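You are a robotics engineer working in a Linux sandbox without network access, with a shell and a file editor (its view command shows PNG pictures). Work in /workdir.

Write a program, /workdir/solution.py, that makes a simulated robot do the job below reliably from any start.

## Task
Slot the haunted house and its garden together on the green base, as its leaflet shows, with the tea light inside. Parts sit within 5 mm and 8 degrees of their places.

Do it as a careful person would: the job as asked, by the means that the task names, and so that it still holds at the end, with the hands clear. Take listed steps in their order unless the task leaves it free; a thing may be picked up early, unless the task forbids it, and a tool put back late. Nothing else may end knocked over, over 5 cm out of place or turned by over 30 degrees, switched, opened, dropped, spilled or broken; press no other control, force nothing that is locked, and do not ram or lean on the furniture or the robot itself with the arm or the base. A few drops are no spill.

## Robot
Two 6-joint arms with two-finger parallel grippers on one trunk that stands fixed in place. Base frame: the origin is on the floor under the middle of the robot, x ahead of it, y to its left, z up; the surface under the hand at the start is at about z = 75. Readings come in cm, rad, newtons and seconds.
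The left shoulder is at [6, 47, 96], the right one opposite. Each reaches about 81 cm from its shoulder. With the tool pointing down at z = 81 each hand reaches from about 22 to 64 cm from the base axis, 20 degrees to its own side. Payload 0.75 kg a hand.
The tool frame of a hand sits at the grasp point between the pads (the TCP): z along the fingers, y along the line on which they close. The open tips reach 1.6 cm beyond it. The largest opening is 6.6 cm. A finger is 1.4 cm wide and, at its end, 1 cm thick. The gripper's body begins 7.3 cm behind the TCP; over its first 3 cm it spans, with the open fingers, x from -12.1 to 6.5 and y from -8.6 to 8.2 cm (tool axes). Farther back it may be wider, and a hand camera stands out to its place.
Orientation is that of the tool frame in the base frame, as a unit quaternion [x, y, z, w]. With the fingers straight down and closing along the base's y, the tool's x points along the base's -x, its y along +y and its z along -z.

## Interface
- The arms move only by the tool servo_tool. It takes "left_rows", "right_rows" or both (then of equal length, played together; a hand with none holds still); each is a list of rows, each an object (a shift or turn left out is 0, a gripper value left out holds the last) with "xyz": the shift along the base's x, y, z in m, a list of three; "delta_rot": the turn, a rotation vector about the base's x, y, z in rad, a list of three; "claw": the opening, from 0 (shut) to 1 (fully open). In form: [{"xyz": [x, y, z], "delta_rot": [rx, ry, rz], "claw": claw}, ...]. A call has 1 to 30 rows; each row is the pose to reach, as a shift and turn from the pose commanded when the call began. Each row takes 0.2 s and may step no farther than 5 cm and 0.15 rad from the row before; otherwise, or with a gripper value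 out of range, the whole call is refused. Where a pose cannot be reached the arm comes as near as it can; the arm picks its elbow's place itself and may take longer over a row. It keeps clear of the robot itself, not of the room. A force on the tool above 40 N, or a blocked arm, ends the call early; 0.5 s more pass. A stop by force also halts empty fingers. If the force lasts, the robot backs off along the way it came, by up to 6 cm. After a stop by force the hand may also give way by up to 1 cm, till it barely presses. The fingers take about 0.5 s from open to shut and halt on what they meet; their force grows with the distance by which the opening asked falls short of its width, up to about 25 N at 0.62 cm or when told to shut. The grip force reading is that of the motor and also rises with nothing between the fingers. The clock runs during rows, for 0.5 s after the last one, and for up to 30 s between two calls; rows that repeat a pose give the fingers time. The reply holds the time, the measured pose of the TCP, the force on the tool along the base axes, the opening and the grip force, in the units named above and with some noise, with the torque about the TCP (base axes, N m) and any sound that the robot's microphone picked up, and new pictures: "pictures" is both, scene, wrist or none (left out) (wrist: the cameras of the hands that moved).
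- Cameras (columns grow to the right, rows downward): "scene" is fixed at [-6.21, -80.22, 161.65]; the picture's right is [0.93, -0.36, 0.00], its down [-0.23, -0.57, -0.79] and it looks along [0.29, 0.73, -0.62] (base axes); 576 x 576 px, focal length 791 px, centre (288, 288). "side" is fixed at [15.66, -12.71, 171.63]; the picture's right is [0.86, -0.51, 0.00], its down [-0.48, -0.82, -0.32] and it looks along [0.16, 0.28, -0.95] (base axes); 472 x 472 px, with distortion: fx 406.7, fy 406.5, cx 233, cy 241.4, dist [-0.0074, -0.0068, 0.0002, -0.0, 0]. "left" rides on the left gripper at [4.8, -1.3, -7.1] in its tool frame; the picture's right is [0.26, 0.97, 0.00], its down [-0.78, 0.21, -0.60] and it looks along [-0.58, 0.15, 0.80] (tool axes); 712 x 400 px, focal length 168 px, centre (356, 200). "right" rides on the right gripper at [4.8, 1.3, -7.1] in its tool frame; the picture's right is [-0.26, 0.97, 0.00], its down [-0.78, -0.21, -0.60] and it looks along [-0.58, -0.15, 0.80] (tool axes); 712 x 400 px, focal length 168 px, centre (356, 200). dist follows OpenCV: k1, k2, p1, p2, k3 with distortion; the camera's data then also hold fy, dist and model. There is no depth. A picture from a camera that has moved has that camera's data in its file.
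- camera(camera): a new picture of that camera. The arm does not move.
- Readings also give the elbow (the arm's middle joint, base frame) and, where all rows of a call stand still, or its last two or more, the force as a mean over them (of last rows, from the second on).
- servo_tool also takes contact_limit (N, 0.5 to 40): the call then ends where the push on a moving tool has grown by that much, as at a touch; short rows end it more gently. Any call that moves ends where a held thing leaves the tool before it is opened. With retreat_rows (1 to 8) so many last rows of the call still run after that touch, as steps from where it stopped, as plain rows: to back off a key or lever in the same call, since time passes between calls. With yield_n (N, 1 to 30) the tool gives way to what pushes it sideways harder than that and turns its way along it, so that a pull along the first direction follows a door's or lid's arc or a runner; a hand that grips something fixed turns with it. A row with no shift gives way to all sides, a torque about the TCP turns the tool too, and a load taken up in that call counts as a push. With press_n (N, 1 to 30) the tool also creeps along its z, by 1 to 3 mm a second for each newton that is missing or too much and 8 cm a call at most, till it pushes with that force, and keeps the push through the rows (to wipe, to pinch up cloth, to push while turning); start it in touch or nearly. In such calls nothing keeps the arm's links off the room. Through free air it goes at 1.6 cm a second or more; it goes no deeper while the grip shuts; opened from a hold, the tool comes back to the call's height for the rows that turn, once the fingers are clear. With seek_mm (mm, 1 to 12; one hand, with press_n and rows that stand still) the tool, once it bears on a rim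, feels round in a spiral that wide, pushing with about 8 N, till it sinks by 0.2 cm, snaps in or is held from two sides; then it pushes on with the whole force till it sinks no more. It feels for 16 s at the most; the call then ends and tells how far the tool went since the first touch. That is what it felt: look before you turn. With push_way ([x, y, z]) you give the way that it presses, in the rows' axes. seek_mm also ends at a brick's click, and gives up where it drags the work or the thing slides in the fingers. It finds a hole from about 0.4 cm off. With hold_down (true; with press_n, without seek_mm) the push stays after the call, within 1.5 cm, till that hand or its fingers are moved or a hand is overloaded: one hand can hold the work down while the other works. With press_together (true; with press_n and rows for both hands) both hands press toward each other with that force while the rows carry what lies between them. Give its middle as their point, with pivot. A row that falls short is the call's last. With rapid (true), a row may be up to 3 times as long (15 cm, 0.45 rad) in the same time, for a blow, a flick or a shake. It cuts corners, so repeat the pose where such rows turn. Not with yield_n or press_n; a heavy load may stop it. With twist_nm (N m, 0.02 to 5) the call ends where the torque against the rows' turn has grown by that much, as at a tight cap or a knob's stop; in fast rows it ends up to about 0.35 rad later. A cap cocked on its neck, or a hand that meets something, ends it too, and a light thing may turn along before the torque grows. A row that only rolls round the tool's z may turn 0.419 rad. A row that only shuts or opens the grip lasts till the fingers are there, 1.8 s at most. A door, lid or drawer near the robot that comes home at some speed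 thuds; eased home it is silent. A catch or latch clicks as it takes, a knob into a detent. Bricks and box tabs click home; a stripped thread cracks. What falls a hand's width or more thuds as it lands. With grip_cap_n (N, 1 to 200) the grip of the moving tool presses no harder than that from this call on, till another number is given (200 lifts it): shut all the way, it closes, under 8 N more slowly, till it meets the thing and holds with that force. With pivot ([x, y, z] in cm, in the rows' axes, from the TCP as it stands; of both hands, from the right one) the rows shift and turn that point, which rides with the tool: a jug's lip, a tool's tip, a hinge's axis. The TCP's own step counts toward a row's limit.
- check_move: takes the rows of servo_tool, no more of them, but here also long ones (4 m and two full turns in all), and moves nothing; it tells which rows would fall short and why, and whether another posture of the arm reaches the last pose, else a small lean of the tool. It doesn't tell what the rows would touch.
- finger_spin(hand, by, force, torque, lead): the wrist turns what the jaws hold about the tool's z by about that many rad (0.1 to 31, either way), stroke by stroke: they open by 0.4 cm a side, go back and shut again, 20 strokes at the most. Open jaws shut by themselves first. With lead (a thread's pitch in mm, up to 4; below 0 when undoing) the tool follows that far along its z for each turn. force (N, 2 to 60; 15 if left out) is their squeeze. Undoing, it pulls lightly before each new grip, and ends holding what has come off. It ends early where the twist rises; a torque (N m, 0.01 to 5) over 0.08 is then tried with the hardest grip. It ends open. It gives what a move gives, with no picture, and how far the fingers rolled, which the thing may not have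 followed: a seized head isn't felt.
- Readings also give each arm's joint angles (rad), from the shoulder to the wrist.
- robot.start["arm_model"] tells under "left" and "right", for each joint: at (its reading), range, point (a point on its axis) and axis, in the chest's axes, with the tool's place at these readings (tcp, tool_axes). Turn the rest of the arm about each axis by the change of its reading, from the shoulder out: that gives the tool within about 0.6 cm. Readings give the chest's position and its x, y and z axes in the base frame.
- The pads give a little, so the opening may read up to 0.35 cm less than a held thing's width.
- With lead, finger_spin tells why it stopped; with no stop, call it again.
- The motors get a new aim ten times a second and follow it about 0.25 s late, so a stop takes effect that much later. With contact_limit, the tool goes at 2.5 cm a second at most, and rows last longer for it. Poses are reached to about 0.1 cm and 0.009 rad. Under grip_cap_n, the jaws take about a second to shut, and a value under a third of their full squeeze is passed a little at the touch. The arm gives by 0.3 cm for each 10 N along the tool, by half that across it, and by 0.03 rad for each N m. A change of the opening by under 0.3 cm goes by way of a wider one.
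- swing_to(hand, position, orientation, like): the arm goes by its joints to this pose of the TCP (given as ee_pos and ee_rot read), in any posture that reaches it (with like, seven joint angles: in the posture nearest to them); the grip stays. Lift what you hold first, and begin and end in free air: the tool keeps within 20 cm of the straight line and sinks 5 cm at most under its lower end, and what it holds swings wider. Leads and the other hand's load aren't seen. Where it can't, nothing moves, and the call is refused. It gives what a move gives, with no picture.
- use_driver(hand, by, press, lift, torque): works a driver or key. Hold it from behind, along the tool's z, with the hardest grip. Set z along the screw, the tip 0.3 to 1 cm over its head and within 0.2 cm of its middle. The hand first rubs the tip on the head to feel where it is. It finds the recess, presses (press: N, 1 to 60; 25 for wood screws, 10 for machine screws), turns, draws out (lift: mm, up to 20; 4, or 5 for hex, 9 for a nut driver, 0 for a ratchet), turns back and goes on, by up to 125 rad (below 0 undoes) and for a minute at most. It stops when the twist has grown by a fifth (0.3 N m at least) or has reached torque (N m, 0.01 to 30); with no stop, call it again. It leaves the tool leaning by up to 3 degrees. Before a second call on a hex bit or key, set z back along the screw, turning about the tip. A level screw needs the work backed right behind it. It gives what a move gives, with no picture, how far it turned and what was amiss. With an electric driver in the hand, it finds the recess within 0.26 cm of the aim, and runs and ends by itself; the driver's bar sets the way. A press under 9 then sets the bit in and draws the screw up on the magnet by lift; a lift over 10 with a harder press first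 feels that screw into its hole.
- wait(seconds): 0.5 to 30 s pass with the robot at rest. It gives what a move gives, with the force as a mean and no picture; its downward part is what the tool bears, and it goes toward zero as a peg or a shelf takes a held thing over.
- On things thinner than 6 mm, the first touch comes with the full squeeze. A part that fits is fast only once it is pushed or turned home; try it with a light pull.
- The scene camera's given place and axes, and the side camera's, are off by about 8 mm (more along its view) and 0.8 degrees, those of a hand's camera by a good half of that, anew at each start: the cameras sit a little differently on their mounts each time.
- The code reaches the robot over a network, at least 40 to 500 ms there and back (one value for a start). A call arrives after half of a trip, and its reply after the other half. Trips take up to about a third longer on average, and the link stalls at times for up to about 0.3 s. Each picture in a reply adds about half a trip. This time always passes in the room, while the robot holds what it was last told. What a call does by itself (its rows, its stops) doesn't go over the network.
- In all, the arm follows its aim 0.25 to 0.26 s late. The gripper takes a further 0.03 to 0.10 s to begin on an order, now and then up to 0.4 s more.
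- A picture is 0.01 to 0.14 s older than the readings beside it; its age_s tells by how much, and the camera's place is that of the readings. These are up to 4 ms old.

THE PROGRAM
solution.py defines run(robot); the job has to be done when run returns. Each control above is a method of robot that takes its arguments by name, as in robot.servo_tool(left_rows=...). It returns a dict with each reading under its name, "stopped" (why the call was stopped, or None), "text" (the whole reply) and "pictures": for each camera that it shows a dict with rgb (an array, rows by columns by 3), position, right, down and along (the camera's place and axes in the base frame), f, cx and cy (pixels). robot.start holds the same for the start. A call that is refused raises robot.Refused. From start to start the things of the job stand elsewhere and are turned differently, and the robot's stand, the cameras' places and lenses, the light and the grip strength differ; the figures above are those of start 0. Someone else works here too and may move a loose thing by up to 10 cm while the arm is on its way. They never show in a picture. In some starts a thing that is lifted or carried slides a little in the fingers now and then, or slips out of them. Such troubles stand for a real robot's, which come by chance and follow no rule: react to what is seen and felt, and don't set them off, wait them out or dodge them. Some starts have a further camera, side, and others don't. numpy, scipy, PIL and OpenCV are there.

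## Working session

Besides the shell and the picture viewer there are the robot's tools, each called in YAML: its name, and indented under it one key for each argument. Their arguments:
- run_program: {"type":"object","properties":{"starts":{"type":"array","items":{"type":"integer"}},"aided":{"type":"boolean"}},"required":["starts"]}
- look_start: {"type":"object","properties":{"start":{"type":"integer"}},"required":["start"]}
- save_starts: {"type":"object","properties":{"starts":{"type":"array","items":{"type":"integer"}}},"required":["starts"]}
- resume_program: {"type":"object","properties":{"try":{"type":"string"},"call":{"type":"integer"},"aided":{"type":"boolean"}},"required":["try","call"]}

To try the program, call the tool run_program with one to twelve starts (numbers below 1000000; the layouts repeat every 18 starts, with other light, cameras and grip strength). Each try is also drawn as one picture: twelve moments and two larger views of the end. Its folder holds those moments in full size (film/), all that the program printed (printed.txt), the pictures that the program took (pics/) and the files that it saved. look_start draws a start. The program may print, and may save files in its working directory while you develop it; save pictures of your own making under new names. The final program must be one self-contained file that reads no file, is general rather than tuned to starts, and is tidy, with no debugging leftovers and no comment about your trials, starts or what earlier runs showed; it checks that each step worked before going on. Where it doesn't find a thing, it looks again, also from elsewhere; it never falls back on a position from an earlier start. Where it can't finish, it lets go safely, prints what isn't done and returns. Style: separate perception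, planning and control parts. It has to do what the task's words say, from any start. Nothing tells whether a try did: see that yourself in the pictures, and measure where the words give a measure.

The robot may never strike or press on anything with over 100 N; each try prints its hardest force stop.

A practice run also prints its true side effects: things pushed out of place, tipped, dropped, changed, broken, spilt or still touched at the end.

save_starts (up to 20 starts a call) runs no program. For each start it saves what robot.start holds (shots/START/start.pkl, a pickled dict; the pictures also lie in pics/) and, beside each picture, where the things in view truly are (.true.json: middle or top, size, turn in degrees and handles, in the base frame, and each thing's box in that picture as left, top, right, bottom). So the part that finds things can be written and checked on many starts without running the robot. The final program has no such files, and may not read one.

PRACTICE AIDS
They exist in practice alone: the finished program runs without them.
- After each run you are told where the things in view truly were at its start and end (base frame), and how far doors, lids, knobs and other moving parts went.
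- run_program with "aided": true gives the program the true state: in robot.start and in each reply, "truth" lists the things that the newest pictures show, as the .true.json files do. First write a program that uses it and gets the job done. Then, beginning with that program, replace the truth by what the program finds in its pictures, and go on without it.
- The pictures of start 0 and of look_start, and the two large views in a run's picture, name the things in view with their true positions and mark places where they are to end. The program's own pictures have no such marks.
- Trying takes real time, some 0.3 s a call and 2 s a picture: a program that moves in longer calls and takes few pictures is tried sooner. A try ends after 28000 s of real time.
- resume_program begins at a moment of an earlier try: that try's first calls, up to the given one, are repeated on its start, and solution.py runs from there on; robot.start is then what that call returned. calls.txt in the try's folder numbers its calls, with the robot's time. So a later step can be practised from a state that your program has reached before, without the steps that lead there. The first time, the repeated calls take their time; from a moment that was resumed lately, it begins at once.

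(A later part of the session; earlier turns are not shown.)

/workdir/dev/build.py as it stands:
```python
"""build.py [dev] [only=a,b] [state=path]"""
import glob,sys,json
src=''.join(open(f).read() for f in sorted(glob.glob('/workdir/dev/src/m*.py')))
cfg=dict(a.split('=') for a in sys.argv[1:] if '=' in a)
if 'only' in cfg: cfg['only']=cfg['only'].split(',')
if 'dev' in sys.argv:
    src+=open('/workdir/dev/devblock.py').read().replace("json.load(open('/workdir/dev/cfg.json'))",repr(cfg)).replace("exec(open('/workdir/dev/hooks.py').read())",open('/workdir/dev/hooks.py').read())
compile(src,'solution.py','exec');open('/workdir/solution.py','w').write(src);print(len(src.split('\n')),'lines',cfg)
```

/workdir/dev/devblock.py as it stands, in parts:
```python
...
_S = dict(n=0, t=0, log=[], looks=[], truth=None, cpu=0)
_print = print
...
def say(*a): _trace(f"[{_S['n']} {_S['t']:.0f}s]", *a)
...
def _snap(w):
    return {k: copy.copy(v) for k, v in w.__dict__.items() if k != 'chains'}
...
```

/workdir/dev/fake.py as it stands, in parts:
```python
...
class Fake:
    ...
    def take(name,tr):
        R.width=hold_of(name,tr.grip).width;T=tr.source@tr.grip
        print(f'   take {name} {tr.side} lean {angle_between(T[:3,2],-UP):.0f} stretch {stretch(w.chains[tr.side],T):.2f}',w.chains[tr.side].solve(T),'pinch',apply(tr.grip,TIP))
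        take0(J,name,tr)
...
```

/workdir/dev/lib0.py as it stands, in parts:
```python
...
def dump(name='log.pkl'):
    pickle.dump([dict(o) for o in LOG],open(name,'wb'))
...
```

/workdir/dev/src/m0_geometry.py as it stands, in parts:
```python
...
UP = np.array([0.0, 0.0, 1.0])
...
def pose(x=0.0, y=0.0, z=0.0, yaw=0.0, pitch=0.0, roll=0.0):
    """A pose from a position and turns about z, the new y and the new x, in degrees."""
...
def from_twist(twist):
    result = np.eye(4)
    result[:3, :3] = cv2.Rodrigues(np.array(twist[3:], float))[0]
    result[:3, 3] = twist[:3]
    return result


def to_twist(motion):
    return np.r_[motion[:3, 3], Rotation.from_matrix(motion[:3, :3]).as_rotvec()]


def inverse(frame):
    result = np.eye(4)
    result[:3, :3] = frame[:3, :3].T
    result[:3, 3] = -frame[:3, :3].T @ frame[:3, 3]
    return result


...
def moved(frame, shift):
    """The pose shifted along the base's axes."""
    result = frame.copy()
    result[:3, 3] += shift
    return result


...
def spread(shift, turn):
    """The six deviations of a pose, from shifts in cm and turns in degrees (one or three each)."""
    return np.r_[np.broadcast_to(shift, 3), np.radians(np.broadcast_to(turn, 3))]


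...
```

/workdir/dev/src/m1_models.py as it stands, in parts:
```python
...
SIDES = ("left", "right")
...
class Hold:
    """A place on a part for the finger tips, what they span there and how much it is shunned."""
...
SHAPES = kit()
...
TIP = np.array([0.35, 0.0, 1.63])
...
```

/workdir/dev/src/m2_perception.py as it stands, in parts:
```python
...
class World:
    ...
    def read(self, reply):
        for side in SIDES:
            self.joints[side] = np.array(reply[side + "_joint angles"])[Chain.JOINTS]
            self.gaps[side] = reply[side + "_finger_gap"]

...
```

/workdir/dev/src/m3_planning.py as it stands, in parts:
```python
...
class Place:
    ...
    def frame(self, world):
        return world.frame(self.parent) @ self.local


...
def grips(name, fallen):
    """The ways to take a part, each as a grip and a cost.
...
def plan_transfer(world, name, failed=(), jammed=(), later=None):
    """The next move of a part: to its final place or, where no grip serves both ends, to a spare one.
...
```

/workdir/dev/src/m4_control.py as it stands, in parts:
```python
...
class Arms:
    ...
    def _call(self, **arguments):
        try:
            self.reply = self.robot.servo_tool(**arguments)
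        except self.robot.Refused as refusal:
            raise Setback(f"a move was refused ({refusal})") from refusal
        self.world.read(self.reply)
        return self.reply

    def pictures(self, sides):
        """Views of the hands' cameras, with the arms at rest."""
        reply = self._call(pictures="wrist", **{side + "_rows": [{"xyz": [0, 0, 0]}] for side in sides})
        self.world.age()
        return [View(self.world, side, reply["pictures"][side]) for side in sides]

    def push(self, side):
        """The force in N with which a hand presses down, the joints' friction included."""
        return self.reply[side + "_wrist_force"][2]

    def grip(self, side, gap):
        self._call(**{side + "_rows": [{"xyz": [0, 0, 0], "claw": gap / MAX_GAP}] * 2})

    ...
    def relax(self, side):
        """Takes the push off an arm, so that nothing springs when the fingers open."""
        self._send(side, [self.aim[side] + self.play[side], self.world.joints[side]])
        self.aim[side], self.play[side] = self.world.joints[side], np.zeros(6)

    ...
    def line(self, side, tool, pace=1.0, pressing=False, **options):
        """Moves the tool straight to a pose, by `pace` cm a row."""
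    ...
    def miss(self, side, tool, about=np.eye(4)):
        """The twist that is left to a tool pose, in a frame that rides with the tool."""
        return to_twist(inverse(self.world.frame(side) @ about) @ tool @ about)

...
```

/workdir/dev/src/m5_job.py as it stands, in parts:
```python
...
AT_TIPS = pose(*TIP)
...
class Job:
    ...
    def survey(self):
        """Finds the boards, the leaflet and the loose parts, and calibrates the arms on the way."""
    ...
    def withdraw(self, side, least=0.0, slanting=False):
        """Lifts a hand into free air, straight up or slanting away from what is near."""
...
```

```bash
cd /workdir; cat > dev/x33.py <<'EOF'
job.survey()
arms.pictures(SIDES)
pickle.dump(dict(world=_snap(job.world), aim=job.arms.aim, play=job.arms.play, extra={}), open(f"state_{_S['n']}.pkl", 'wb'))
say('XX cwd', os.getcwd())
EOF
python3 dev/build.py dev exp=/workdir/dev/x33.py; cat dev/hooks.py; grep -E "XX" runs/027_start7*/trace.txt | cut -c1-200 | head -70
```

```text
2802 lines {'exp': '/workdir/dev/x33.py'}
_wrap(Job, 'take', lambda s, n, t: f"{n} {t.side} lean {angle_between((t.source @ t.grip)[:3,2], -UP):.0f} pinch {apply(t.grip, TIP)} at {t.source[:3,3]} tilt {angle_between(t.source[:3,2], UP):.0f} -> {t.place.parent} {t.place.final}")
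_wrap(Job, 'put', lambda s, n, p: f"{n} {s.world.parent[n]} {p.parent} {p.final} {p.local[:3,3]}")
_wrap(Job, 'sits', None, lambda s, r, w: f"{r} h {w.height():.2f} {np.array(deviation(w.name, s.world.frame(w.name), w.place.frame(s.world)))} {(inverse(w.place.frame(s.world)) @ s.world.frame(w.name))[:3,3]}")
_wrap(Job, 'enter', None, lambda s, r, w, e: f"{w.name} e {e} aside {w.aside} h {w.height():.2f} off {s.arms.miss(w.side, w.tool(w.height()), w.foot())[:2]} F {s.arms.push(w.side):.1f}")
_lower0 = Job.lower
def _lower(s, w, floor, force):
    _S['steps'] = []; _S['way'] = w
    try: _lower0(s, w, floor, force)
    finally: say(f"  lower {w.name} floor {floor} force {force}: " + ' '.join(_S.pop('steps')))
Job.lower = _lower
_wrap(Job, 'true_up', lambda s, w: _rel(s.world.within(w.name, 'base')), lambda s, r, w: _rel(s.world.within(w.name, 'base')))
_wrap(Job, 'search', lambda s, *a: a)
_wrap(Job, 'survey', lambda s: '', lambda s, r: '\n'.join(f"{n} {_rel(s.world.frame(n))}" for n in s.world.things() if n not in RACKED) + f"\n{ {k: np.degrees(v) for k, v in s.world.offset.items()} }")
_wrap(Job, 'park', lambda s, a, *b: a)
_wrap(Job, 'calibrate', None, lambda s, r, a: f"{a} {to_twist(inverse(CAMERA_MOUNT[a]) @ s.world.local[eye(a)])}")
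_wrap(Arms, 'grip', None, lambda s, r, side, gap: f"{gap:.2f} gap {s.world.gaps[side]} force {s.reply[side + '_gripper_force']}")
_settle0 = Arms.settle
def _settle(s, side, tool, about, *a, **k):
    n = _S['n']; r = _settle0(s, side, tool, about, *a, **k); m = s.miss(side, tool, about)
    say(f"    settle {_S['n'] - n} calls -> {r:.1f} {m[:3]} {np.degrees(m[3:])}"); return r
Arms.settle = _settle
_line0 = Arms.line
def _line(s, side, tool, *b, **k):
    a = s.world.frame(side); r = _line0(s, side, tool, *b, **k)
    if 'steps' in _S: _S['steps'].append(f"{_S['way'].height():.2f}({s.push(side):.0f}){'' if r else '!'}")
    elif k or not r: say(f"    line {r} asked {tool[:3,3] - a[:3,3]} got {s.world.frame(side)[:3,3] - a[:3,3]} force {s.reply[side + '_wrist_force']} gap {s.world.gaps[side]}")
    return r
Arms.line = _line
_wrap(Job, 'review', lambda s, n: '', lambda s, r, n: r)
_dip0 = Arms.dip
def _dip(s, side, depth, **k):
    a = s.world.frame(side); r = _dip0(s, side, depth, **k)
    say(f"    dip {r} asked {depth:.2f} got {s.world.frame(side)[:3,3] - a[:3,3]} force {s.reply[side + '_wrist_force']}")
    return r
Arms.dip = _dip
runs/027_start75/trace.txt:[42 161s] XX at moon right [[48.4, -9.0, 81.5]]
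runs/027_start75/trace.txt:[48 168s] XX moon soft dy 0.03 roll 0.1 moved -0.06 -0.1 grip 33.4 gap 0.25 F [1.1, 1.3, 4.6] pull -14.9 rise -0.03
runs/027_start75/trace.txt:[49 169s] XX end True [[48.3, -9.2, 81.5]]
runs/027_start75/trace.txt:[62 191s] XX at forked tree left [[44.2, -4.8, 80.9]]
runs/027_start75/trace.txt:[69 199s] XX forked tree soft dy -0.05 roll 0.2 moved 0.08 -0.2 grip 33.4 gap 0.3 F [-1.7, 4.3, 1.1] pull -3.0 rise 0.55
runs/027_start75/trace.txt:[77 208s] XX forked tree soft dy 0.13 roll -0.3 moved -0.11 0.1 grip 33.7 gap 0.29 F [0.8, -1.2, 0.8] pull -3.3 rise 0.92
runs/027_start75/trace.txt:[84 216s] XX forked tree soft dy -0.21 roll 0.5 moved 0.24 -0.4 grip 33.2 gap 0.28 F [3.1, -4.8, -0.1] pull -0.6 rise 1.38
runs/027_start75/trace.txt:[93 225s] XX forked tree soft dy 0.01 roll 2.2 moved 0.01 -0.0 grip 33.3 gap 0.24 F [-5.8, 5.9, 0.4] pull -0.8 rise 0.74
runs/027_start75/trace.txt:[103 235s] XX forked tree soft dy -0.13 roll -1.7 moved 0.02 -0.0 grip 32.7 gap 0.29 F [-5.1, 7.7, 0.9] pull -3.3 rise 0.44
runs/027_start75/trace.txt:[113 246s] XX forked tree soft dy 0.23 roll 0.4 moved -0.08 0.2 grip 33.3 gap 0.28 F [2.3, -2.9, 0.8] pull -2.7 rise 1.01
runs/027_start75/trace.txt:[122 256s] XX forked tree soft dy -0.35 roll 0.1 moved 0.11 -0.4 grip 33.4 gap 0.27 F [3.5, -5.4, 0.2] pull -0.8 rise 1.09
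runs/027_start75/trace.txt:[132 267s] XX forked tree soft dy 0.26 roll 1.7 moved 0.24 -0.4 grip 32.8 gap 0.24 F [3.8, -3.9, 3.3] pull -3.1 rise 0.62
runs/027_start75/trace.txt:[140 276s] XX forked tree soft dy -0.19 roll -2.2 moved -0.08 0.2 grip 33.1 gap 0.16 F [3.3, -2.5, -0.6] pull -3.4 rise 0.61
runs/027_start75/trace.txt:[148 284s] XX forked tree soft dy 0.25 roll -2.4 moved 0.10 -0.3 grip 25.7 gap 0.0 F [-3.3, 4.6, 0.9] pull -1.0 rise 0.96
runs/027_start75/trace.txt:[158 294s] XX forked tree soft dy -0.20 roll 2.6 moved 0.08 0.0 grip 26.2 gap 0.0 F [-7.5, 7.9, -0.3] pull -2.3 rise 0.46
runs/027_start75/trace.txt:[167 304s] XX forked tree soft dy 0.42 roll 0.3 moved -0.08 0.0 grip 25.8 gap 0.0 F [8.4, -10.0, -1.1] pull -2.0 rise 1.06
runs/027_start75/trace.txt:[174 312s] XX forked tree soft dy -0.40 roll 0.1 moved -0.11 0.1 grip 25.4 gap 0.0 F [-2.9, 3.0, -1.7] pull -2.3 rise 1.05
runs/027_start75/trace.txt:[182 321s] XX forked tree cap dy -0.03 roll 2.2 moved -0.06 0.2 grip 6.7 gap 0.0 F [-5.7, 4.5, 0.3] pull -3.3 rise 0.86
runs/027_start75/trace.txt:[191 331s] XX forked tree cap dy 0.01 roll -2.0 moved 0.10 -0.0 grip 0.0 gap 0.04 F [5.8, -8.1, -1.9] pull -1.9 rise 0.57
runs/027_start75/trace.txt:[199 340s] XX forked tree cap dy 0.30 roll -0.4 moved 0.20 -0.2 grip 14.9 gap 0.0 F [1.6, -2.6, 0.8] pull -0.8 rise 1.05
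runs/027_start75/trace.txt:[207 349s] XX forked tree cap dy -0.25 roll 0.1 moved -0.01 -0.1 grip 0.2 gap 0.01 F [5.2, -7.4, -1.3] pull -2.2 rise 0.86
runs/027_start75/trace.txt:[217 360s] XX forked tree cap dy 0.18 roll 1.9 moved -0.03 0.1 grip 13.8 gap 0.0 F [-0.4, 0.3, -0.4] pull 0.3 rise 1.33
runs/027_start75/trace.txt:[225 370s] XX forked tree cap dy -0.21 roll -1.9 moved -0.03 -0.0 grip 15.9 gap 0.0 F [4.0, -3.7, -1.7] pull -3.3 rise 0.80
runs/027_start75/trace.txt:[235 381s] XX forked tree full dy 0.02 roll 0.3 moved -0.03 0.1 grip 25.6 gap 0.0 F [4.0, -5.9, -2.1] pull -2.0 rise 0.77
runs/027_start75/trace.txt:[245 391s] XX forked tree full dy 0.09 roll -0.1 moved -0.02 0.1 grip 26.4 gap 0.01 F [-5.1, 5.8, 1.2] pull -2.1 rise 0.41
runs/027_start75/trace.txt:[254 401s] XX forked tree full dy -0.14 roll -0.3 moved 0.06 -0.2 grip 25.5 gap 0.0 F [1.6, -0.7, -2.6] pull -2.9 rise 1.11
runs/027_start75/trace.txt:[264 411s] XX forked tree full dy 0.20 roll 1.8 moved -0.10 0.3 grip 26.1 gap 0.02 F [2.2, -1.6, -1.8] pull -3.0 rise 0.86
runs/027_start75/trace.txt:[272 420s] XX forked tree full dy -0.02 roll -2.2 moved 0.09 -0.2 grip 26.2 gap 0.01 F [1.0, -1.4, -0.4] pull -2.8 rise 0.91
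runs/027_start75/trace.txt:[280 428s] XX forked tree full dy 0.35 roll -0.0 moved -0.14 0.3 grip 25.0 gap 0.0 F [3.5, -4.2, 1.4] pull -1.4 rise 0.57
runs/027_start75/trace.txt:[290 438s] XX forked tree full dy -0.46 roll 0.2 moved 0.08 -0.2 grip 25.7 gap 0.0 F [-5.5, 5.2, 0.0] pull -2.7 rise 0.67
runs/027_start75/trace.txt:[298 447s] XX forked tree full dy 0.24 roll 2.3 moved 0.05 0.2 grip 25.6 gap 0.0 F [-6.3, 6.3, 1.9] pull -2.6 rise 0.61
runs/027_start75/trace.txt:[306 456s] XX forked tree full dy -0.18 roll -2.0 moved -0.05 0.0 grip 25.4 gap 0.02 F [8.8, -9.1, -1.3] pull -1.3 rise 0.74
runs/027_start75/trace.txt:[316 467s] XX forked tree full dy 0.29 roll -3.0 moved 0.07 -0.2 grip 25.7 gap 0.0 F [-0.5, 1.0, 1.6] pull -2.4 rise 0.20
runs/027_start75/trace.txt:[323 474s] XX forked tree full dy -0.27 roll 2.3 moved 0.17 -0.2 grip 25.9 gap 0.01 F [2.0, -2.7, 1.1] pull -1.6 rise 0.76
runs/027_start75/trace.txt:[330 482s] XX forked tree full dy 0.51 roll 0.1 moved 0.13 -0.5 grip 25.3 gap 0.02 F [3.8, -4.6, -1.0] pull -3.1 rise 0.46
runs/027_start75/trace.txt:[339 492s] XX forked tree full dy -0.46 roll -0.1 moved -0.06 0.2 grip 25.8 gap 0.0 F [1.4, -1.4, -1.8] pull -1.3 rise 1.14
runs/027_start75/trace.txt:[340 493s] XX end False [[44.2, -0.7, 77.7]]
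runs/027_start77/trace.txt:[61 228s] XX at moon right [[58.4, -14.0, 81.5]]
runs/027_start77/trace.txt:[69 236s] XX moon soft dy -0.04 roll -0.2 moved -0.04 0.1 grip 32.7 gap 0.22 F [0.7, -0.1, 1.1] pull -3.3 rise 0.84
runs/027_start77/trace.txt:[76 243s] XX moon soft dy 0.09 roll -0.1 moved -0.07 0.2 grip 33.3 gap 0.24 F [-3.5, -2.4, 0.7] pull -2.7 rise 0.64
runs/027_start77/trace.txt:[84 251s] XX moon soft dy -0.09 roll 0.4 moved 0.09 -0.2 grip 33.1 gap 0.21 F [0.7, 0.2, 1.3] pull -4.9 rise 0.33
runs/027_start77/trace.txt:[94 261s] XX moon soft dy -0.05 roll 2.0 moved 0.12 -0.3 grip 32.8 gap 0.26 F [6.2, 1.4, 0.4] pull -4.8 rise 0.32
runs/027_start77/trace.txt:[103 270s] XX moon soft dy 0.07 roll -2.2 moved -0.17 0.1 grip 33.1 gap 0.26 F [-11.4, -4.0, -0.2] pull -13.2 rise 0.06
runs/027_start77/trace.txt:[104 270s] XX end True [[58.3, -14.1, 81.5]]
runs/027_start77/trace.txt:[110 282s] XX at forked tree right [[54.2, -9.8, 80.9]]
runs/027_start77/trace.txt:[116 288s] XX forked tree soft dy 0.07 roll 0.1 moved -0.01 0.2 grip 33.3 gap 0.26 F [1.9, 0.7, 4.6] pull -2.7 rise 0.53
runs/027_start77/trace.txt:[123 296s] XX forked tree soft dy 0.20 roll 0.1 moved -0.10 0.3 grip 33.2 gap 0.29 F [0.0, -0.5, -0.2] pull -1.9 rise 0.68
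runs/027_start77/trace.txt:[133 306s] XX forked tree soft dy 0.05 roll -0.7 moved -0.09 0.3 grip 33.0 gap 0.27 F [-3.1, -1.1, 0.4] pull -4.0 rise 0.56
runs/027_start77/trace.txt:[142 315s] XX forked tree soft dy -0.06 roll 2.5 moved 0.22 -0.6 grip 33.2 gap 0.28 F [2.9, 0.7, -0.2] pull -5.9 rise 0.44
runs/027_start77/trace.txt:[151 323s] XX forked tree soft dy 0.04 roll -2.1 moved -0.24 0.4 grip 32.8 gap 0.24 F [-3.5, -2.3, 0.8] pull -3.1 rise 0.50
runs/027_start77/trace.txt:[159 331s] XX forked tree soft dy 0.31 roll -0.2 moved -0.25 0.4 grip 32.8 gap 0.31 F [9.8, 3.9, -0.2] pull -2.9 rise 0.74
runs/027_start77/trace.txt:[168 340s] XX forked tree soft dy -0.34 roll -0.1 moved 0.16 -0.4 grip 33.8 gap 0.27 F [-5.2, -1.5, 2.2] pull -4.6 rise 0.63
runs/027_start77/trace.txt:[178 349s] XX forked tree soft dy 0.16 roll 2.3 moved 0.10 -0.1 grip 32.8 gap 0.27 F [3.5, 2.4, 0.5] pull -3.1 rise 0.55
runs/027_start77/trace.txt:[187 358s] XX forked tree soft dy -0.14 roll -2.5 moved -0.07 0.2 grip 32.8 gap 0.27 F [-4.2, -2.2, -0.3] pull -3.2 rise 0.36
runs/027_start77/trace.txt:[195 366s] XX forked tree soft dy 0.27 roll -1.9 moved -0.35 0.8 grip 32.7 gap 0.29 F [6.1, 1.9, -0.7] pull -1.8 rise 0.71
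runs/027_start77/trace.txt:[202 373s] XX forked tree soft dy -0.26 roll 1.9 moved 0.04 0.4 grip 33.2 gap 0.26 F [1.5, 0.8, -0.1] pull -2.7 rise 0.61
runs/027_start77/trace.txt:[209 380s] XX forked tree soft dy 0.47 roll 0.2 moved 0.06 -0.2 grip 33.0 gap 0.27 F [0.0, -0.2, -0.3] pull -2.9 rise 0.78
runs/027_start77/trace.txt:[217 388s] XX forked tree soft dy -0.46 roll 0.1 moved 0.03 0.1 grip 33.1 gap 0.27 F [-5.8, -3.5, 0.5] pull -1.9 rise 0.82
runs/027_start77/trace.txt:[227 399s] XX forked tree cap dy 0.13 roll 2.6 moved -0.07 0.2 grip 12.7 gap 0.29 F [0.1, -0.2, -0.8] pull -2.9 rise 0.45
runs/027_start77/trace.txt:[235 408s] XX forked tree cap dy -0.02 roll -2.2 moved -0.01 -0.1 grip 11.1 gap 0.31 F [-7.4, -3.3, 0.8] pull -2.5 rise 0.48
runs/027_start77/trace.txt:[245 418s] XX forked tree cap dy 0.28 roll 0.2 moved -0.12 0.1 grip 11.3 gap 0.28 F [3.1, 1.1, -0.9] pull -3.5 rise 0.36
runs/027_start77/trace.txt:[255 429s] XX forked tree cap dy -0.42 roll 0.2 moved -0.16 0.3 grip 10.6 gap 0.01 F [0.1, 0.7, 2.6] pull -3.0 rise 0.48
runs/027_start77/trace.txt:[262 437s] XX forked tree cap dy 0.14 roll 2.0 moved 0.08 -0.0 grip 7.4 gap 0.26 F [5.3, 2.5, -0.5] pull -2.4 rise 0.68
runs/027_start77/trace.txt:[271 447s] XX forked tree cap dy -0.21 roll -2.5 moved -0.08 -0.2 grip 8.0 gap 0.22 F [0.6, 1.1, 1.7] pull -3.3 rise 0.49
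runs/027_start77/trace.txt:[281 456s] XX forked tree full dy -0.05 roll 0.2 moved 0.04 -0.1 grip 32.6 gap 0.25 F [5.3, 3.0, 0.0] pull -6.1 rise 0.03
runs/027_start77/trace.txt:[287 463s] XX forked tree full dy 0.11 roll 0.2 moved -0.03 0.1 grip 33.3 gap 0.29 F [2.0, 2.1, -0.2] pull -6.3 rise 0.05
runs/027_start77/trace.txt:[295 471s] XX forked tree full dy -0.12 roll -0.4 moved 0.01 -0.1 grip 33.0 gap 0.28 F [-5.4, -3.6, 2.8] pull -2.8 rise 0.70
runs/027_start77/trace.txt:[302 478s] XX forked tree full dy -0.01 roll 1.8 moved 0.15 -0.1 grip 32.7 gap 0.3 F [1.7, 0.9, 0.0] pull -3.4 rise 0.65
runs/027_start77/trace.txt:[311 486s] XX forked tree full dy -0.04 roll -1.9 moved -0.17 -0.0 grip 32.7 gap 0.26 F [-1.9, -0.4, 0.4] pull -3.9 rise 0.40
runs/027_start77/trace.txt:[321 496s] XX forked tree full dy 0.05 roll 1.0 moved 0.03 -0.1 grip 33.2 gap 0.28 F [5.9, 3.2, 0.4] pull -3.3 rise 0.43
```

run_program:
  starts: [75,77]
  aided: true

```text
start 75: the program ran to its end; ended at 134 s after 38 calls; force stops 0; side effects: none; picture: runs/030_start75/film.png
truly, at the start (base frame, cm): slotted lawn base middle [32.7, 16.2, 75.7], turned -88.0 degrees; rear house wall middle [47.5, 39.5, 81.2], turned -90.0 degrees; door house wall middle [43.3, 39.5, 81.2], turned -90.0 degrees; short house wall middle [39.1, 39.5, 78.8], turned -90.0 degrees; short house wall middle [34.9, 39.5, 78.8], turned -90.0 degrees; plywood bat middle [35.8, -12.8, 77.2], turned -90.0 degrees; forked tree middle [44.2, -4.8, 80.9], turned -90.0 degrees; tall tree middle [44.2, -13.4, 80.9], turned -90.0 degrees; plywood moon middle [48.4, -9.0, 81.5], turned -90.0 degrees; plywood ghost middle [40.0, -13.0, 78.8], turned -90.0 degrees; plywood gravestone middle [35.8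, -4.8, 77.9], turned -90.0 degrees; picket fence middle [30.7, 39.5, 77.4], turned -90.0 degrees; picket fence middle [26.5, 39.5, 77.4], turned -90.0 degrees; garden gate middle [40.0, -4.8, 78.3], turned -90.0 degrees; wooden pumpkin middle [24.1, -15.5, 76.8], turned -108.0 degrees; wooden pumpkin middle [47.6, -19.3, 76.3], turned 131.0 degrees
truly, at the end (base frame, cm): slotted lawn base middle [32.7, 16.2, 75.7], turned -88.0 degrees; rear house wall middle [47.5, 39.5, 81.2], turned -90.0 degrees; door house wall middle [43.3, 39.5, 81.2], turned -90.0 degrees; short house wall middle [39.1, 39.5, 78.8], turned -90.0 degrees; short house wall middle [34.9, 39.5, 78.8], turned -90.0 degrees; plywood bat middle [35.8, -12.8, 77.2], turned -90.0 degrees; forked tree middle [44.2, -4.8, 80.9], turned -90.0 degrees; tall tree middle [44.2, -13.4, 80.9], turned -90.0 degrees; plywood moon middle [48.4, -9.0, 81.5], turned -90.0 degrees; plywood ghost middle [40.0, -13.0, 78.8], turned -90.0 degrees; plywood gravestone middle [35.8, -4.8, 77.9], turned -90.0 degrees; picket fence middle [30.7, 39.5, 77.4], turned -90.0 degrees; picket fence middle [26.5, 39.5, 77.4], turned -90.0 degrees; garden gate middle [40.0, -4.8, 78.3], turned -90.0 degrees; wooden pumpkin middle [24.1, -15.5, 76.8], turned -108.0 degrees; wooden pumpkin middle [47.6, -19.3, 76.3], turned 131.0 degrees

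start 77: the program ran to its end; ended at 197 s after 57 calls; force stops 0; side effects: none; picture: runs/030_start77/film.png
truly, at the start (base frame, cm): slotted lawn base middle [42.6, 12.0, 75.7], turned -90.0 degrees; rear house wall middle [57.5, 34.5, 81.2], turned -90.0 degrees; door house wall middle [53.3, 34.5, 81.2], turned -90.0 degrees; short house wall middle [49.1, 34.5, 78.8], turned -90.0 degrees; short house wall middle [44.9, 34.5, 78.8], turned -90.0 degrees; plywood bat middle [45.8, -17.8, 77.2], turned -90.0 degrees; forked tree middle [54.2, -9.8, 80.9], turned -90.0 degrees; tall tree middle [54.2, -18.4, 80.9], turned -90.0 degrees; plywood moon middle [58.4, -14.0, 81.5], turned -90.0 degrees; plywood ghost middle [50.0, -18.0, 78.8], turned -90.0 degrees; plywood gravestone middle [45.8, -9.8, 77.9], turned -90.0 degrees; picket fence middle [40.7, 34.5, 77.4], turned -90.0 degrees; picket fence middle [36.5, 34.5, 77.4], turned -90.0 degrees; garden gate middle [50.0, -9.8, 78.3], turned -90.0 degrees; wooden pumpkin middle [65.3, -23.5, 76.4], turned -99.0 degrees; wooden pumpkin middle [63.6, -8.0, 76.3], turned -96.0 degrees
truly, at the end (base frame, cm): slotted lawn base middle [42.6, 12.0, 75.7], turned -90.0 degrees; rear house wall middle [57.5, 34.5, 81.2], turned -90.0 degrees; door house wall middle [53.3, 34.5, 81.2], turned -90.0 degrees; short house wall middle [49.1, 34.5, 78.8], turned -90.0 degrees; short house wall middle [44.9, 34.5, 78.8], turned -90.0 degrees; plywood bat middle [45.8, -17.8, 77.2], turned -90.0 degrees; forked tree middle [54.2, -9.8, 80.9], turned -90.0 degrees; tall tree middle [54.2, -18.4, 80.9], turned -90.0 degrees; plywood moon middle [58.4, -14.0, 81.5], turned -90.0 degrees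; plywood ghost middle [50.0, -18.0, 78.8], turned -90.0 degrees; plywood gravestone middle [45.8, -9.8, 77.9], turned -90.0 degrees; picket fence middle [40.7, 34.5, 77.4], turned -90.0 degrees; picket fence middle [36.5, 34.5, 77.4], turned -90.0 degrees; garden gate middle [50.0, -9.8, 78.3], turned -90.0 degrees; wooden pumpkin middle [65.3, -23.5, 76.4], turned -99.0 degrees; wooden pumpkin middle [63.6, -8.0, 76.3], turned -96.0 degrees
```

```bash
cd /workdir; ls runs/030_start75 runs/030_start77; grep XX runs/030_start75/trace.txt; cat > dev/xlib.py <<'EOF'
class Halt(Exception): pass
def reach(name, y=None, z=None):
    if z is not None:
        SHAPES[name].pinches = (Hold(y, z),); grips.cache_clear()
    tr = plan_transfer(world, name)
    last = {}
    g0, s0 = arms.grip, arms.settle
    def g(side, gap):
        if gap == 0: raise Halt
        return g0(side, gap)
    def s(side, tool, *a, **k): last['T'] = tool; return s0(side, tool, *a, **k)
    arms.grip, arms.settle = g, s
    try: job.take(name, tr)
    except Halt: pass
    finally: del arms.grip, arms.settle
    say('XX at', name, tr.side, f"cost {tr.cost:.1f}", y, z, 'tool y', last['T'][:3, 1], 'z', last['T'][:3, 2])
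    return tr.side, last['T']
def known(name): return np.array([[*t['centre'], t['yaw'], t.get('tilt', 0)] for t in _S['truth'] if name in t['name']][0])
def truth(name, side):
    arms._call(pictures='scene', **{side + '_rows': [{'xyz': [0, 0, 0]}]})
    return known(name)
def force(side): return np.array(arms.reply[side + '_wrist_force'])
def rows(side, *gaps): return {side + '_rows': [{'xyz': [0, 0, 0], 'claw': g / 6.6} for g in gaps]}
def trial(name, side, T, t0, mode='full', bias=0.0, scale=1.0, biasr=0.0):
    off = rng.standard_normal(6) * spread((0.1, 0.1, 0.05), (1, 0.7, 1.0)) * scale + [0, bias, 0, np.radians(biasr), 0, 0]
    aim = T @ pose(*TIP) @ from_twist(off) @ pose(*-TIP)
    arms.line(side, aim, 0.5)
    m = arms.miss(side, T, AT_TIPS); a = world.frame(side)
    if mode == 'full': arms.grip(side, 0)
    else:
        arms._call(grip_cap_n=mode, **rows(side, 0, 0)); g1 = arms.reply[side + '_gripper_force']
    d = to_twist(inverse(a) @ world.frame(side)); gp = world.gaps[side]; g = arms.reply[side + '_gripper_force']
    arms.relax(side); b = world.frame(side)
    arms.line(side, moved(b, 0.7 * UP), 0.4, pressing=True); pull = arms.push(side); rise = world.frame(side)[2, 3] - b[2, 3]
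    t1 = truth(name, side) - t0 if pull < -5.3 or rise < 0.15 else None
    stuck = t1 is not None and t1[2] < 0.15 and (abs(t1[3]) > 1.5 or abs(t1[0]) > 0.25)
    say(f"XX {name[:4]} {mode} dy {-m[1]:.2f} r {-np.degrees(m[3]):.1f} y {-np.degrees(m[5]):.1f} mv {d[1]:.2f} {gp} {g} pull {pull} rise {rise:.2f} {'STUCK' if stuck else ''} {'' if t1 is None else t1}")
    arms.line(side, moved(b, -0.6 * UP), 0.4, pressing=True); arms.relax(side)
    arms._call(grip_cap_n=200, **rows(side, 1.9, 1.9))
    if stuck:
        t2 = truth(name, side) - t0; say('XX    after', t2)
        return abs(t2[3]) > 1.5 or abs(t2[0]) > 0.25
    return gp < 0.1
def series(name, n, y=None, z=None, **k):
    side, T = reach(name, y, z); t0 = T0.setdefault(name, truth(name, side))
    bad = any(trial(name, side, T, t0, **k) for _ in range(n))
    say('XX end', bad, truth(name, side) - t0)
    job.withdraw(side)
    return bad
T0 = {}
EOF
cat > dev/x34.py <<'EOF'
rng = np.random.default_rng(3)
exec(open('/workdir/dev/xlib.py').read())
series('moon', 35, 0, 3.5) or series('moon', 25, 0, 8.6, mode=4) or series('moon', 25, 0, 8.6)
EOF
python3 dev/build.py dev exp=/workdir/dev/x34.py state=/workdir/runs/030_start75/state_38.pkl
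```

```text
runs/030_start75:
calls.txt
end.pkl
film
film.png
log.pkl
looks.pkl
pics
printed.txt
solution.py
state_38.pkl
trace.txt

runs/030_start77:
calls.txt
end.pkl
film
film.png
log.pkl
looks.pkl
pics
printed.txt
solution.py
state_57.pkl
trace.txt
[38 134s] XX cwd /workdir/runs/030_start75
2802 lines {'exp': '/workdir/dev/x34.py', 'state': '/workdir/runs/030_start75/state_38.pkl'}
```

resume_program:
  try: "030_start75"
  call: 38
  aided: true

```text
start 75: the program ran to its end; ended at 824 s after 585 calls; force stops 0; side effects: none; picture: runs/031_start75/film.png
truly, at the start (base frame, cm): slotted lawn base middle [32.7, 16.2, 75.7], turned -88.0 degrees; rear house wall middle [47.5, 39.5, 81.2], turned -90.0 degrees; door house wall middle [43.3, 39.5, 81.2], turned -90.0 degrees; short house wall middle [39.1, 39.5, 78.8], turned -90.0 degrees; short house wall middle [34.9, 39.5, 78.8], turned -90.0 degrees; plywood bat middle [35.8, -12.8, 77.2], turned -90.0 degrees; forked tree middle [44.2, -4.8, 80.9], turned -90.0 degrees; tall tree middle [44.2, -13.4, 80.9], turned -90.0 degrees; plywood moon middle [48.4, -9.0, 81.5], turned -90.0 degrees; plywood ghost middle [40.0, -13.0, 78.8], turned -90.0 degrees; plywood gravestone middle [35.8, -4.8, 77.9], turned -90.0 degrees; picket fence middle [30.7, 39.5, 77.4], turned -90.0 degrees; picket fence middle [26.5, 39.5, 77.4], turned -90.0 degrees; garden gate middle [40.0, -4.8, 78.3], turned -90.0 degrees; wooden pumpkin middle [24.1, -15.5, 76.8], turned -108.0 degrees; wooden pumpkin middle [47.6, -19.3, 76.3], turned 131.0 degrees
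truly, at the end (base frame, cm): slotted lawn base middle [32.7, 16.2, 75.7], turned -88.0 degrees; rear house wall middle [47.5, 39.5, 81.2], turned -90.0 degrees; door house wall middle [43.3, 39.5, 81.2], turned -90.0 degrees; short house wall middle [39.1, 39.5, 78.8], turned -90.0 degrees; short house wall middle [34.9, 39.5, 78.8], turned -90.0 degrees; plywood bat middle [35.8, -12.8, 77.2], turned -90.0 degrees; forked tree middle [44.2, -4.8, 80.9], turned -90.0 degrees; tall tree middle [44.2, -13.4, 80.9], turned -90.0 degrees; plywood moon middle [50.6, -15.0, 76.6], turned 28.0 degrees; plywood ghost middle [40.0, -13.0, 78.8], turned -90.0 degrees; plywood gravestone middle [35.8, -4.8, 77.9], turned -90.0 degrees; picket fence middle [30.7, 39.5, 77.4], turned -90.0 degrees; picket fence middle [26.5, 39.5, 77.4], turned -90.0 degrees; garden gate middle [40.0, -4.8, 78.3], turned -90.0 degrees; wooden pumpkin middle [24.1, -15.5, 76.8], turned -108.0 degrees; wooden pumpkin middle [49.4, -21.9, 76.5], turned -60.0 degrees
```

```bash
cd /workdir; grep XX runs/031_start75/trace.txt | cut -c1-130 | sed 's/XX moon//'
```

```text
[43 147s] XX at moon right cost 5.2 0 3.5 tool y [-1.   -0.01  0.  ] z [-0.    0.3  -0.95]
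[48 152s]  full dy -0.15 r -0.6 y -0.3 mv -0.06 0.24 32.6 pull -4.1 rise 0.46  
[55 160s]  full dy -0.08 r 3.3 y -0.5 mv 0.18 0.24 32.9 pull -3.4 rise 0.32  
[62 168s]  full dy -0.09 r -0.3 y -0.1 mv -0.06 0.25 33.0 pull -2.6 rise 0.32  
[69 176s]  full dy -0.04 r 1.2 y -0.4 mv 0.04 0.25 32.8 pull -2.4 rise 0.51  
[76 183s]  full dy 0.28 r -0.5 y 1.0 mv -0.40 0.23 33.1 pull -4.6 rise 0.31  
[83 191s]  full dy -0.25 r 0.8 y 0.7 mv 0.15 0.23 33.1 pull -3.5 rise 0.61  
[90 198s]  full dy 0.28 r -1.9 y 0.9 mv -0.54 0.25 32.3 pull -2.8 rise 0.33  
[97 206s]  full dy -0.09 r -0.4 y 0.6 mv 0.02 0.25 33.3 pull -3.6 rise 0.88  
[104 214s]  full dy 0.23 r -1.2 y 1.2 mv -0.37 0.25 32.8 pull -3.1 rise 0.83  
[112 223s]  full dy -0.11 r -2.5 y 0.2 mv -0.12 0.23 33.2 pull -5.8 rise 0.28  [ 0.3 -0.1  0.4  1.   3. ]
[119 231s]  full dy 0.16 r 0.4 y -0.8 mv -0.14 0.25 33.4 pull -5.3 rise 0.27  
[126 239s]  full dy 0.29 r -0.6 y -0.5 mv -0.38 0.23 32.9 pull -1.3 rise 0.46  
[133 246s]  full dy -0.15 r -1.1 y -0.0 mv -0.06 0.24 33.3 pull -3.7 rise 0.55  
[140 254s]  full dy -0.30 r 0.8 y 1.3 mv 0.20 0.22 33.2 pull -3.8 rise 0.42  
[148 262s]  full dy 0.03 r -0.8 y -1.3 mv -0.15 0.25 33.1 pull -6.1 rise 0.25  [ 0.1 -0.1  0.3  1.   1. ]
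[156 271s]  full dy 0.05 r 0.3 y -1.5 mv -0.11 0.22 32.9 pull -7.9 rise 0.04  [-0.1 -0.1  0.2  1.   1. ]
[163 279s]  full dy 0.19 r 0.2 y -0.0 mv -0.27 0.24 32.9 pull -3.0 rise 0.46  
[170 287s]  full dy 0.02 r 0.3 y 0.5 mv -0.05 0.25 32.7 pull -4.8 rise 0.25  
[177 295s]  full dy 0.26 r 1.0 y -0.1 mv -0.18 0.21 33.0 pull -2.6 rise 1.20  
[184 303s]  full dy 0.08 r 1.4 y -1.3 mv -0.07 0.25 33.2 pull -4.7 rise 0.41  
[191 310s]  full dy -0.16 r 0.8 y -0.3 mv 0.12 0.25 33.4 pull -4.1 rise 0.37  
[199 319s]  full dy -0.00 r 0.8 y -1.2 mv -0.02 0.23 32.5 pull -6.1 rise 0.28  [-0.1 -0.1  0.4  1.   1. ]
[206 327s]  full dy -0.32 r 1.0 y -0.1 mv 0.25 0.24 33.3 pull -2.9 rise 0.71  
[213 335s]  full dy 0.08 r 0.5 y -0.2 mv -0.08 0.24 32.6 pull -2.7 rise 0.34  
[220 342s]  full dy 0.05 r 0.2 y 0.1 mv -0.13 0.24 33.4 pull -3.1 rise 0.69  
[227 350s]  full dy 0.07 r -1.3 y 0.1 mv -0.21 0.23 33.0 pull -3.2 rise 0.31  
[234 358s]  full dy -0.00 r -0.2 y -0.8 mv -0.09 0.26 32.9 pull -3.4 rise 0.38  
[241 365s]  full dy -0.20 r 1.7 y 1.0 mv 0.14 0.22 32.5 pull -4.1 rise 0.31  
[248 373s]  full dy 0.18 r 0.7 y 0.1 mv -0.21 0.23 33.3 pull -3.6 rise 0.50  
[255 381s]  full dy -0.07 r 0.9 y 2.3 mv 0.02 0.23 32.5 pull -5.0 rise 0.16  
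[262 389s]  full dy 0.35 r -0.4 y 1.1 mv -0.39 0.25 32.7 pull -3.3 rise 0.65  
[269 396s]  full dy -0.02 r 1.5 y 0.9 mv 0.05 0.22 33.1 pull -3.3 rise 0.46  
[276 404s]  full dy -0.03 r -1.2 y 1.1 mv -0.17 0.24 32.9 pull -1.7 rise 0.69  
[283 412s]  full dy -0.02 r 0.3 y -0.2 mv -0.02 0.26 33.4 pull -4.1 rise 0.48  
[290 420s]  full dy 0.15 r 0.5 y 1.2 mv -0.18 0.27 33.4 pull -2.9 rise 0.62  
[294 424s] XX end False [ 0.  0.  0. -1.  0.]
[299 434s] XX at moon right cost 2.4 0 8.6 tool y [-1. -0. -0.] z [-0.    0.3  -0.95]
[304 440s]  4 dy -0.02 r -0.9 y -0.2 mv -0.13 0.25 14.2 pull -3.2 rise 0.68  
[311 448s]  4 dy -0.19 r 0.0 y 0.0 mv 0.08 0.26 13.2 pull -3.3 rise 0.77  
[318 456s]  4 dy 0.13 r -1.7 y -0.2 mv -0.16 0.29 13.5 pull -3.3 rise 0.47  
[325 465s]  4 dy 0.19 r -2.0 y 0.0 mv -0.29 0.3 14.1 pull -3.6 rise 0.29  
[332 473s]  4 dy 0.10 r 0.4 y -0.6 mv 0.01 0.29 11.7 pull -3.2 rise 0.42  
[339 482s]  4 dy 0.05 r 0.0 y -0.6 mv -0.10 0.31 5.1 pull -3.5 rise 0.47  
[346 491s]  4 dy 0.32 r -0.2 y -0.3 mv -0.16 0.28 4.7 pull -2.8 rise 0.63  
[353 500s]  4 dy 0.05 r 0.1 y -1.3 mv -0.07 0.31 5.1 pull -3.9 rise 0.33  
[360 508s]  4 dy 0.06 r -0.8 y 0.7 mv -0.18 0.27 5.0 pull -3.4 rise 0.41  
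[367 517s]  4 dy -0.03 r 0.8 y 0.9 mv 0.06 0.27 10.8 pull -3.3 rise 0.60  
[374 526s]  4 dy 0.09 r 0.9 y -0.1 mv 0.04 0.29 5.1 pull -2.8 rise 0.41  
[381 535s]  4 dy 0.34 r -0.1 y 0.8 mv -0.22 0.32 5.8 pull -4.6 rise 0.36  
[388 544s]  4 dy 0.03 r -0.7 y 0.5 mv -0.07 0.29 4.9 pull -3.1 rise 0.39  
[395 553s]  4 dy 0.02 r -0.7 y -0.4 mv -0.06 0.3 5.4 pull -3.0 rise 0.65  
[402 562s]  4 dy 0.01 r -0.0 y -0.7 mv -0.07 0.29 4.8 pull -3.2 rise 0.52  
[409 571s]  4 dy -0.05 r 0.2 y -1.7 mv 0.07 0.28 5.5 pull -4.3 rise 0.16  
[416 580s]  4 dy -0.01 r 1.3 y -0.1 mv 0.09 0.26 12.7 pull -3.6 rise 0.33  
[423 589s]  4 dy -0.18 r 1.0 y 0.6 mv 0.13 0.31 4.7 pull -3.5 rise 0.32  
[430 598s]  4 dy 0.10 r -0.5 y -0.9 mv -0.11 0.33 4.8 pull -4.5 rise 0.36  
[438 607s]  4 dy -0.02 r 0.6 y 2.7 mv -0.01 0.21 33.0 pull -5.6 rise 0.42  [ 0.  -0.1  0.5 -1.   0. ]
[445 617s]  4 dy -0.14 r 0.4 y 1.2 mv 0.03 0.26 5.8 pull -4.3 rise 0.19  
[452 626s]  4 dy -0.19 r -0.6 y -0.6 mv -0.00 0.26 13.8 pull -3.3 rise 0.61  
[459 635s]  4 dy 0.08 r 0.1 y 0.0 mv 0.03 0.28 4.7 pull -2.5 rise 0.73  
[466 644s]  4 dy 0.24 r -0.9 y 0.7 mv -0.37 0.27 5.0 pull -2.9 rise 0.62  
[473 653s]  4 dy -0.24 r 0.8 y 0.3 mv 0.25 0.28 10.6 pull -1.9 rise 0.57  
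[477 657s] XX end False [0. 0. 0. 0. 0.]
[482 666s] XX at moon right cost 2.4 0 8.6 tool y [-1. -0. -0.] z [-0.    0.3  -0.95]
[487 671s]  full dy -0.04 r 0.5 y -0.6 mv 0.04 0.25 32.7 pull -3.2 rise 0.63  
[494 679s]  full dy -0.15 r -1.3 y -0.2 mv -0.02 0.26 32.8 pull -2.3 rise 0.85  
[502 688s]  full dy 0.10 r 0.6 y 1.9 mv -0.04 0.22 33.0 pull -6.8 rise 0.13  [-0.1 -0.1  0.2 -1.   1. ]
[509 695s]  full dy -0.08 r 0.2 y -0.2 mv 0.01 0.24 33.5 pull -1.8 rise 0.46  
[517 704s]  full dy 0.24 r 0.4 y -2.3 mv -0.04 0.26 33.0 pull -7.0 rise 0.30  [-0.1 -0.1  0.4  1.   1. ]
[524 712s]  full dy 0.05 r 0.7 y -0.5 mv 0.06 0.24 32.5 pull -2.4 rise 0.59  
[531 720s]  full dy 0.27 r -0.2 y -0.1 mv -0.17 0.23 32.9 pull -2.7 rise 0.54  
[539 729s]  full dy 0.15 r 1.0 y 0.4 mv 0.06 0.24 33.0 pull -6.6 rise 0.11  [-0.1 -0.1  0.4 -1.   1. ]
[547 738s]  full dy 0.13 r 0.9 y 1.8 mv -0.08 0.23 32.9 pull -6.0 rise 0.16  [ 0.  -0.1  0.5 -1.   0. ]
[554 745s]  full dy 0.17 r 0.5 y -0.4 mv -0.01 0.24 33.0 pull -2.8 rise 0.43  
[561 753s]  full dy 0.26 r -0.8 y 0.9 mv -0.27 0.23 33.2 pull -3.1 rise 0.51  
[569 762s]  full dy -0.21 r 0.2 y -0.6 mv 0.14 0.25 32.9 pull -6.1 rise 0.23  [0.  0.  0.3 1.  1. ]
[576 770s]  full dy 0.13 r -0.7 y 0.2 mv -0.13 0.22 33.1 pull -2.3 rise 0.47  
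[583 778s]  full dy 0.23 r 0.2 y -0.8 mv -0.12 0.25 33.1 pull -4.6 rise 0.36  
[590 785s]  full dy -0.05 r -0.5 y -0.1 mv -0.03 0.24 33.1 pull -2.6 rise 0.60  
[597 793s]  full dy -0.08 r -0.4 y 1.2 mv -0.05 0.23 33.3 pull -4.7 rise 0.25  
[604 801s]  full dy 0.17 r -0.3 y -0.6 mv -0.06 0.22 32.9 pull -3.4 rise 0.96  
[611 809s]  full dy 0.01 r 0.2 y 1.8 mv 0.05 0.25 32.9 pull -3.0 rise 0.61  
[618 816s]  full dy 0.04 r -2.4 y -0.1 mv -0.04 0.02 25.6 pull -3.0 rise 0.54  
[622 821s] XX end True [  2.2  -6.   -4.9 118.   99. ]
```

```bash
cd /workdir; cat > dev/x35.py <<'EOF'
q = open('/workdir/dev/queue.txt').read().split(); open('/workdir/dev/queue.txt', 'w').write(' '.join(q[1:]))
cond = q[0]; rng = np.random.default_rng(len(q) + int(time.time()))
exec(open('/workdir/dev/xlib.py').read())
def fresh(name, y, z, mode, n):
    side, T = reach(name, y, z); t0 = truth(name, side); bad = False
    for k in range(n):
        if k: arms.line(side, T @ pose(*TIP) @ from_twist(rng.standard_normal(6) * spread((0.1, 0.07, 0.05), (0.5, 0.5, 0.5))) @ pose(*-TIP))
        m = arms.miss(side, T, AT_TIPS); a = world.frame(side)
        if mode == 'full': arms._call(pictures='scene', **rows(side, 0, 0))
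        else: arms._call(pictures='scene', grip_cap_n=float(mode), **rows(side, 0, 0))
        t1 = known(name) - t0; d = to_twist(inverse(a) @ world.frame(side)); g = arms.reply[side + '_gripper_force']
        arms.relax(side); b = world.frame(side)
        arms.line(side, moved(b, 0.6 * UP), 0.4, pressing=True); pull = arms.push(side); rise = world.frame(side)[2, 3] - b[2, 3]
        t2 = truth(name, side) - t0
        bad = t2[2] < 0.15 and (abs(t2[3]) > 1.5 or abs(t2[0]) > 0.25)
        line = f"XX {cond} {name[:4]} {k} dy {-m[1]:.2f} r {-np.degrees(m[3]):.1f} y {-np.degrees(m[5]):.1f} mv {d[1]:.2f} g {g} pull {pull} rise {rise:.2f} {t1} {t2} {'STUCK' if bad else ''}"
        say(line); _print(line, file=open('/workdir/dev/results.txt', 'a'))
        if bad: break
        arms.line(side, moved(b, -0.6 * UP), 0.4, pressing=True); arms.relax(side)
        arms._call(grip_cap_n=200, **rows(side, 1.9, 1.9))
    if bad: arms._call(grip_cap_n=200, **rows(side, 1.9, 1.9))
    job.withdraw(side)
z, mode = cond.split(',')
fresh('moon', 0, float(z), mode, 3)
EOF
echo "8.6,full 8.6,full 8.6,full 8.6,full" > dev/queue.txt; rm -f dev/results.txt
python3 dev/build.py dev exp=/workdir/dev/x35.py state=/workdir/runs/030_start75/state_38.pkl
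```

```text
2802 lines {'exp': '/workdir/dev/x35.py', 'state': '/workdir/runs/030_start75/state_38.pkl'}
```

resume_program:
  try: "030_start75"
  call: 38
  aided: true

```text
start 75: the program ran to its end; ended at 161 s after 19 calls; force stops 0; side effects: none; picture: runs/032_start75/film.png
truly, at the start (base frame, cm): slotted lawn base middle [32.7, 16.2, 75.7], turned -88.0 degrees; rear house wall middle [47.5, 39.5, 81.2], turned -90.0 degrees; door house wall middle [43.3, 39.5, 81.2], turned -90.0 degrees; short house wall middle [39.1, 39.5, 78.8], turned -90.0 degrees; short house wall middle [34.9, 39.5, 78.8], turned -90.0 degrees; plywood bat middle [35.8, -12.8, 77.2], turned -90.0 degrees; forked tree middle [44.2, -4.8, 80.9], turned -90.0 degrees; tall tree middle [44.2, -13.4, 80.9], turned -90.0 degrees; plywood moon middle [48.4, -9.0, 81.5], turned -90.0 degrees; plywood ghost middle [40.0, -13.0, 78.8], turned -90.0 degrees; plywood gravestone middle [35.8, -4.8, 77.9], turned -90.0 degrees; picket fence middle [30.7, 39.5, 77.4], turned -90.0 degrees; picket fence middle [26.5, 39.5, 77.4], turned -90.0 degrees; garden gate middle [40.0, -4.8, 78.3], turned -90.0 degrees; wooden pumpkin middle [24.1, -15.5, 76.8], turned -108.0 degrees; wooden pumpkin middle [47.6, -19.3, 76.3], turned 131.0 degrees
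truly, at the end (base frame, cm): slotted lawn base middle [32.7, 16.2, 75.7], turned -88.0 degrees; rear house wall middle [47.5, 39.5, 81.2], turned -90.0 degrees; door house wall middle [43.3, 39.5, 81.2], turned -90.0 degrees; short house wall middle [39.1, 39.5, 78.8], turned -90.0 degrees; short house wall middle [34.9, 39.5, 78.8], turned -90.0 degrees; plywood bat middle [35.8, -12.8, 77.2], turned -90.0 degrees; forked tree middle [44.2, -4.8, 80.9], turned -90.0 degrees; tall tree middle [44.2, -13.4, 80.9], turned -90.0 degrees; plywood moon middle [48.3, -9.2, 81.5], turned -93.0 degrees; plywood ghost middle [40.0, -13.0, 78.8], turned -90.0 degrees; plywood gravestone middle [35.8, -4.8, 77.9], turned -90.0 degrees; picket fence middle [30.7, 39.5, 77.4], turned -90.0 degrees; picket fence middle [26.5, 39.5, 77.4], turned -90.0 degrees; garden gate middle [40.0, -4.8, 78.3], turned -90.0 degrees; wooden pumpkin middle [24.1, -15.5, 76.8], turned -108.0 degrees; wooden pumpkin middle [47.6, -19.3, 76.3], turned 131.0 degrees
```

resume_program:
  try: "030_start75"
  call: 38
  aided: true

```text
start 75: the program ran to its end; ended at 176 s after 32 calls; force stops 0; side effects: none; picture: runs/033_start75/film.png
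truly, at the start (base frame, cm): slotted lawn base middle [32.7, 16.2, 75.7], turned -88.0 degrees; rear house wall middle [47.5, 39.5, 81.2], turned -90.0 degrees; door house wall middle [43.3, 39.5, 81.2], turned -90.0 degrees; short house wall middle [39.1, 39.5, 78.8], turned -90.0 degrees; short house wall middle [34.9, 39.5, 78.8], turned -90.0 degrees; plywood bat middle [35.8, -12.8, 77.2], turned -90.0 degrees; forked tree middle [44.2, -4.8, 80.9], turned -90.0 degrees; tall tree middle [44.2, -13.4, 80.9], turned -90.0 degrees; plywood moon middle [48.4, -9.0, 81.5], turned -90.0 degrees; plywood ghost middle [40.0, -13.0, 78.8], turned -90.0 degrees; plywood gravestone middle [35.8, -4.8, 77.9], turned -90.0 degrees; picket fence middle [30.7, 39.5, 77.4], turned -90.0 degrees; picket fence middle [26.5, 39.5, 77.4], turned -90.0 degrees; garden gate middle [40.0, -4.8, 78.3], turned -90.0 degrees; wooden pumpkin middle [24.1, -15.5, 76.8], turned -108.0 degrees; wooden pumpkin middle [47.6, -19.3, 76.3], turned 131.0 degrees
truly, at the end (base frame, cm): slotted lawn base middle [32.7, 16.2, 75.7], turned -88.0 degrees; rear house wall middle [47.5, 39.5, 81.2], turned -90.0 degrees; door house wall middle [43.3, 39.5, 81.2], turned -90.0 degrees; short house wall middle [39.1, 39.5, 78.8], turned -90.0 degrees; short house wall middle [34.9, 39.5, 78.8], turned -90.0 degrees; plywood bat middle [35.8, -12.8, 77.2], turned -90.0 degrees; forked tree middle [44.2, -4.8, 80.9], turned -90.0 degrees; tall tree middle [44.2, -13.4, 80.9], turned -90.0 degrees; plywood moon middle [48.4, -9.0, 81.5], turned -91.0 degrees; plywood ghost middle [40.0, -13.0, 78.8], turned -90.0 degrees; plywood gravestone middle [35.8, -4.8, 77.9], turned -90.0 degrees;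 picket fence middle [30.7, 39.5, 77.4], turned -90.0 degrees; picket fence middle [26.5, 39.5, 77.4], turned -90.0 degrees; garden gate middle [40.0, -4.8, 78.3], turned -90.0 degrees; wooden pumpkin middle [24.1, -15.5, 76.8], turned -108.0 degrees; wooden pumpkin middle [47.6, -19.3, 76.3], turned 131.0 degrees
```

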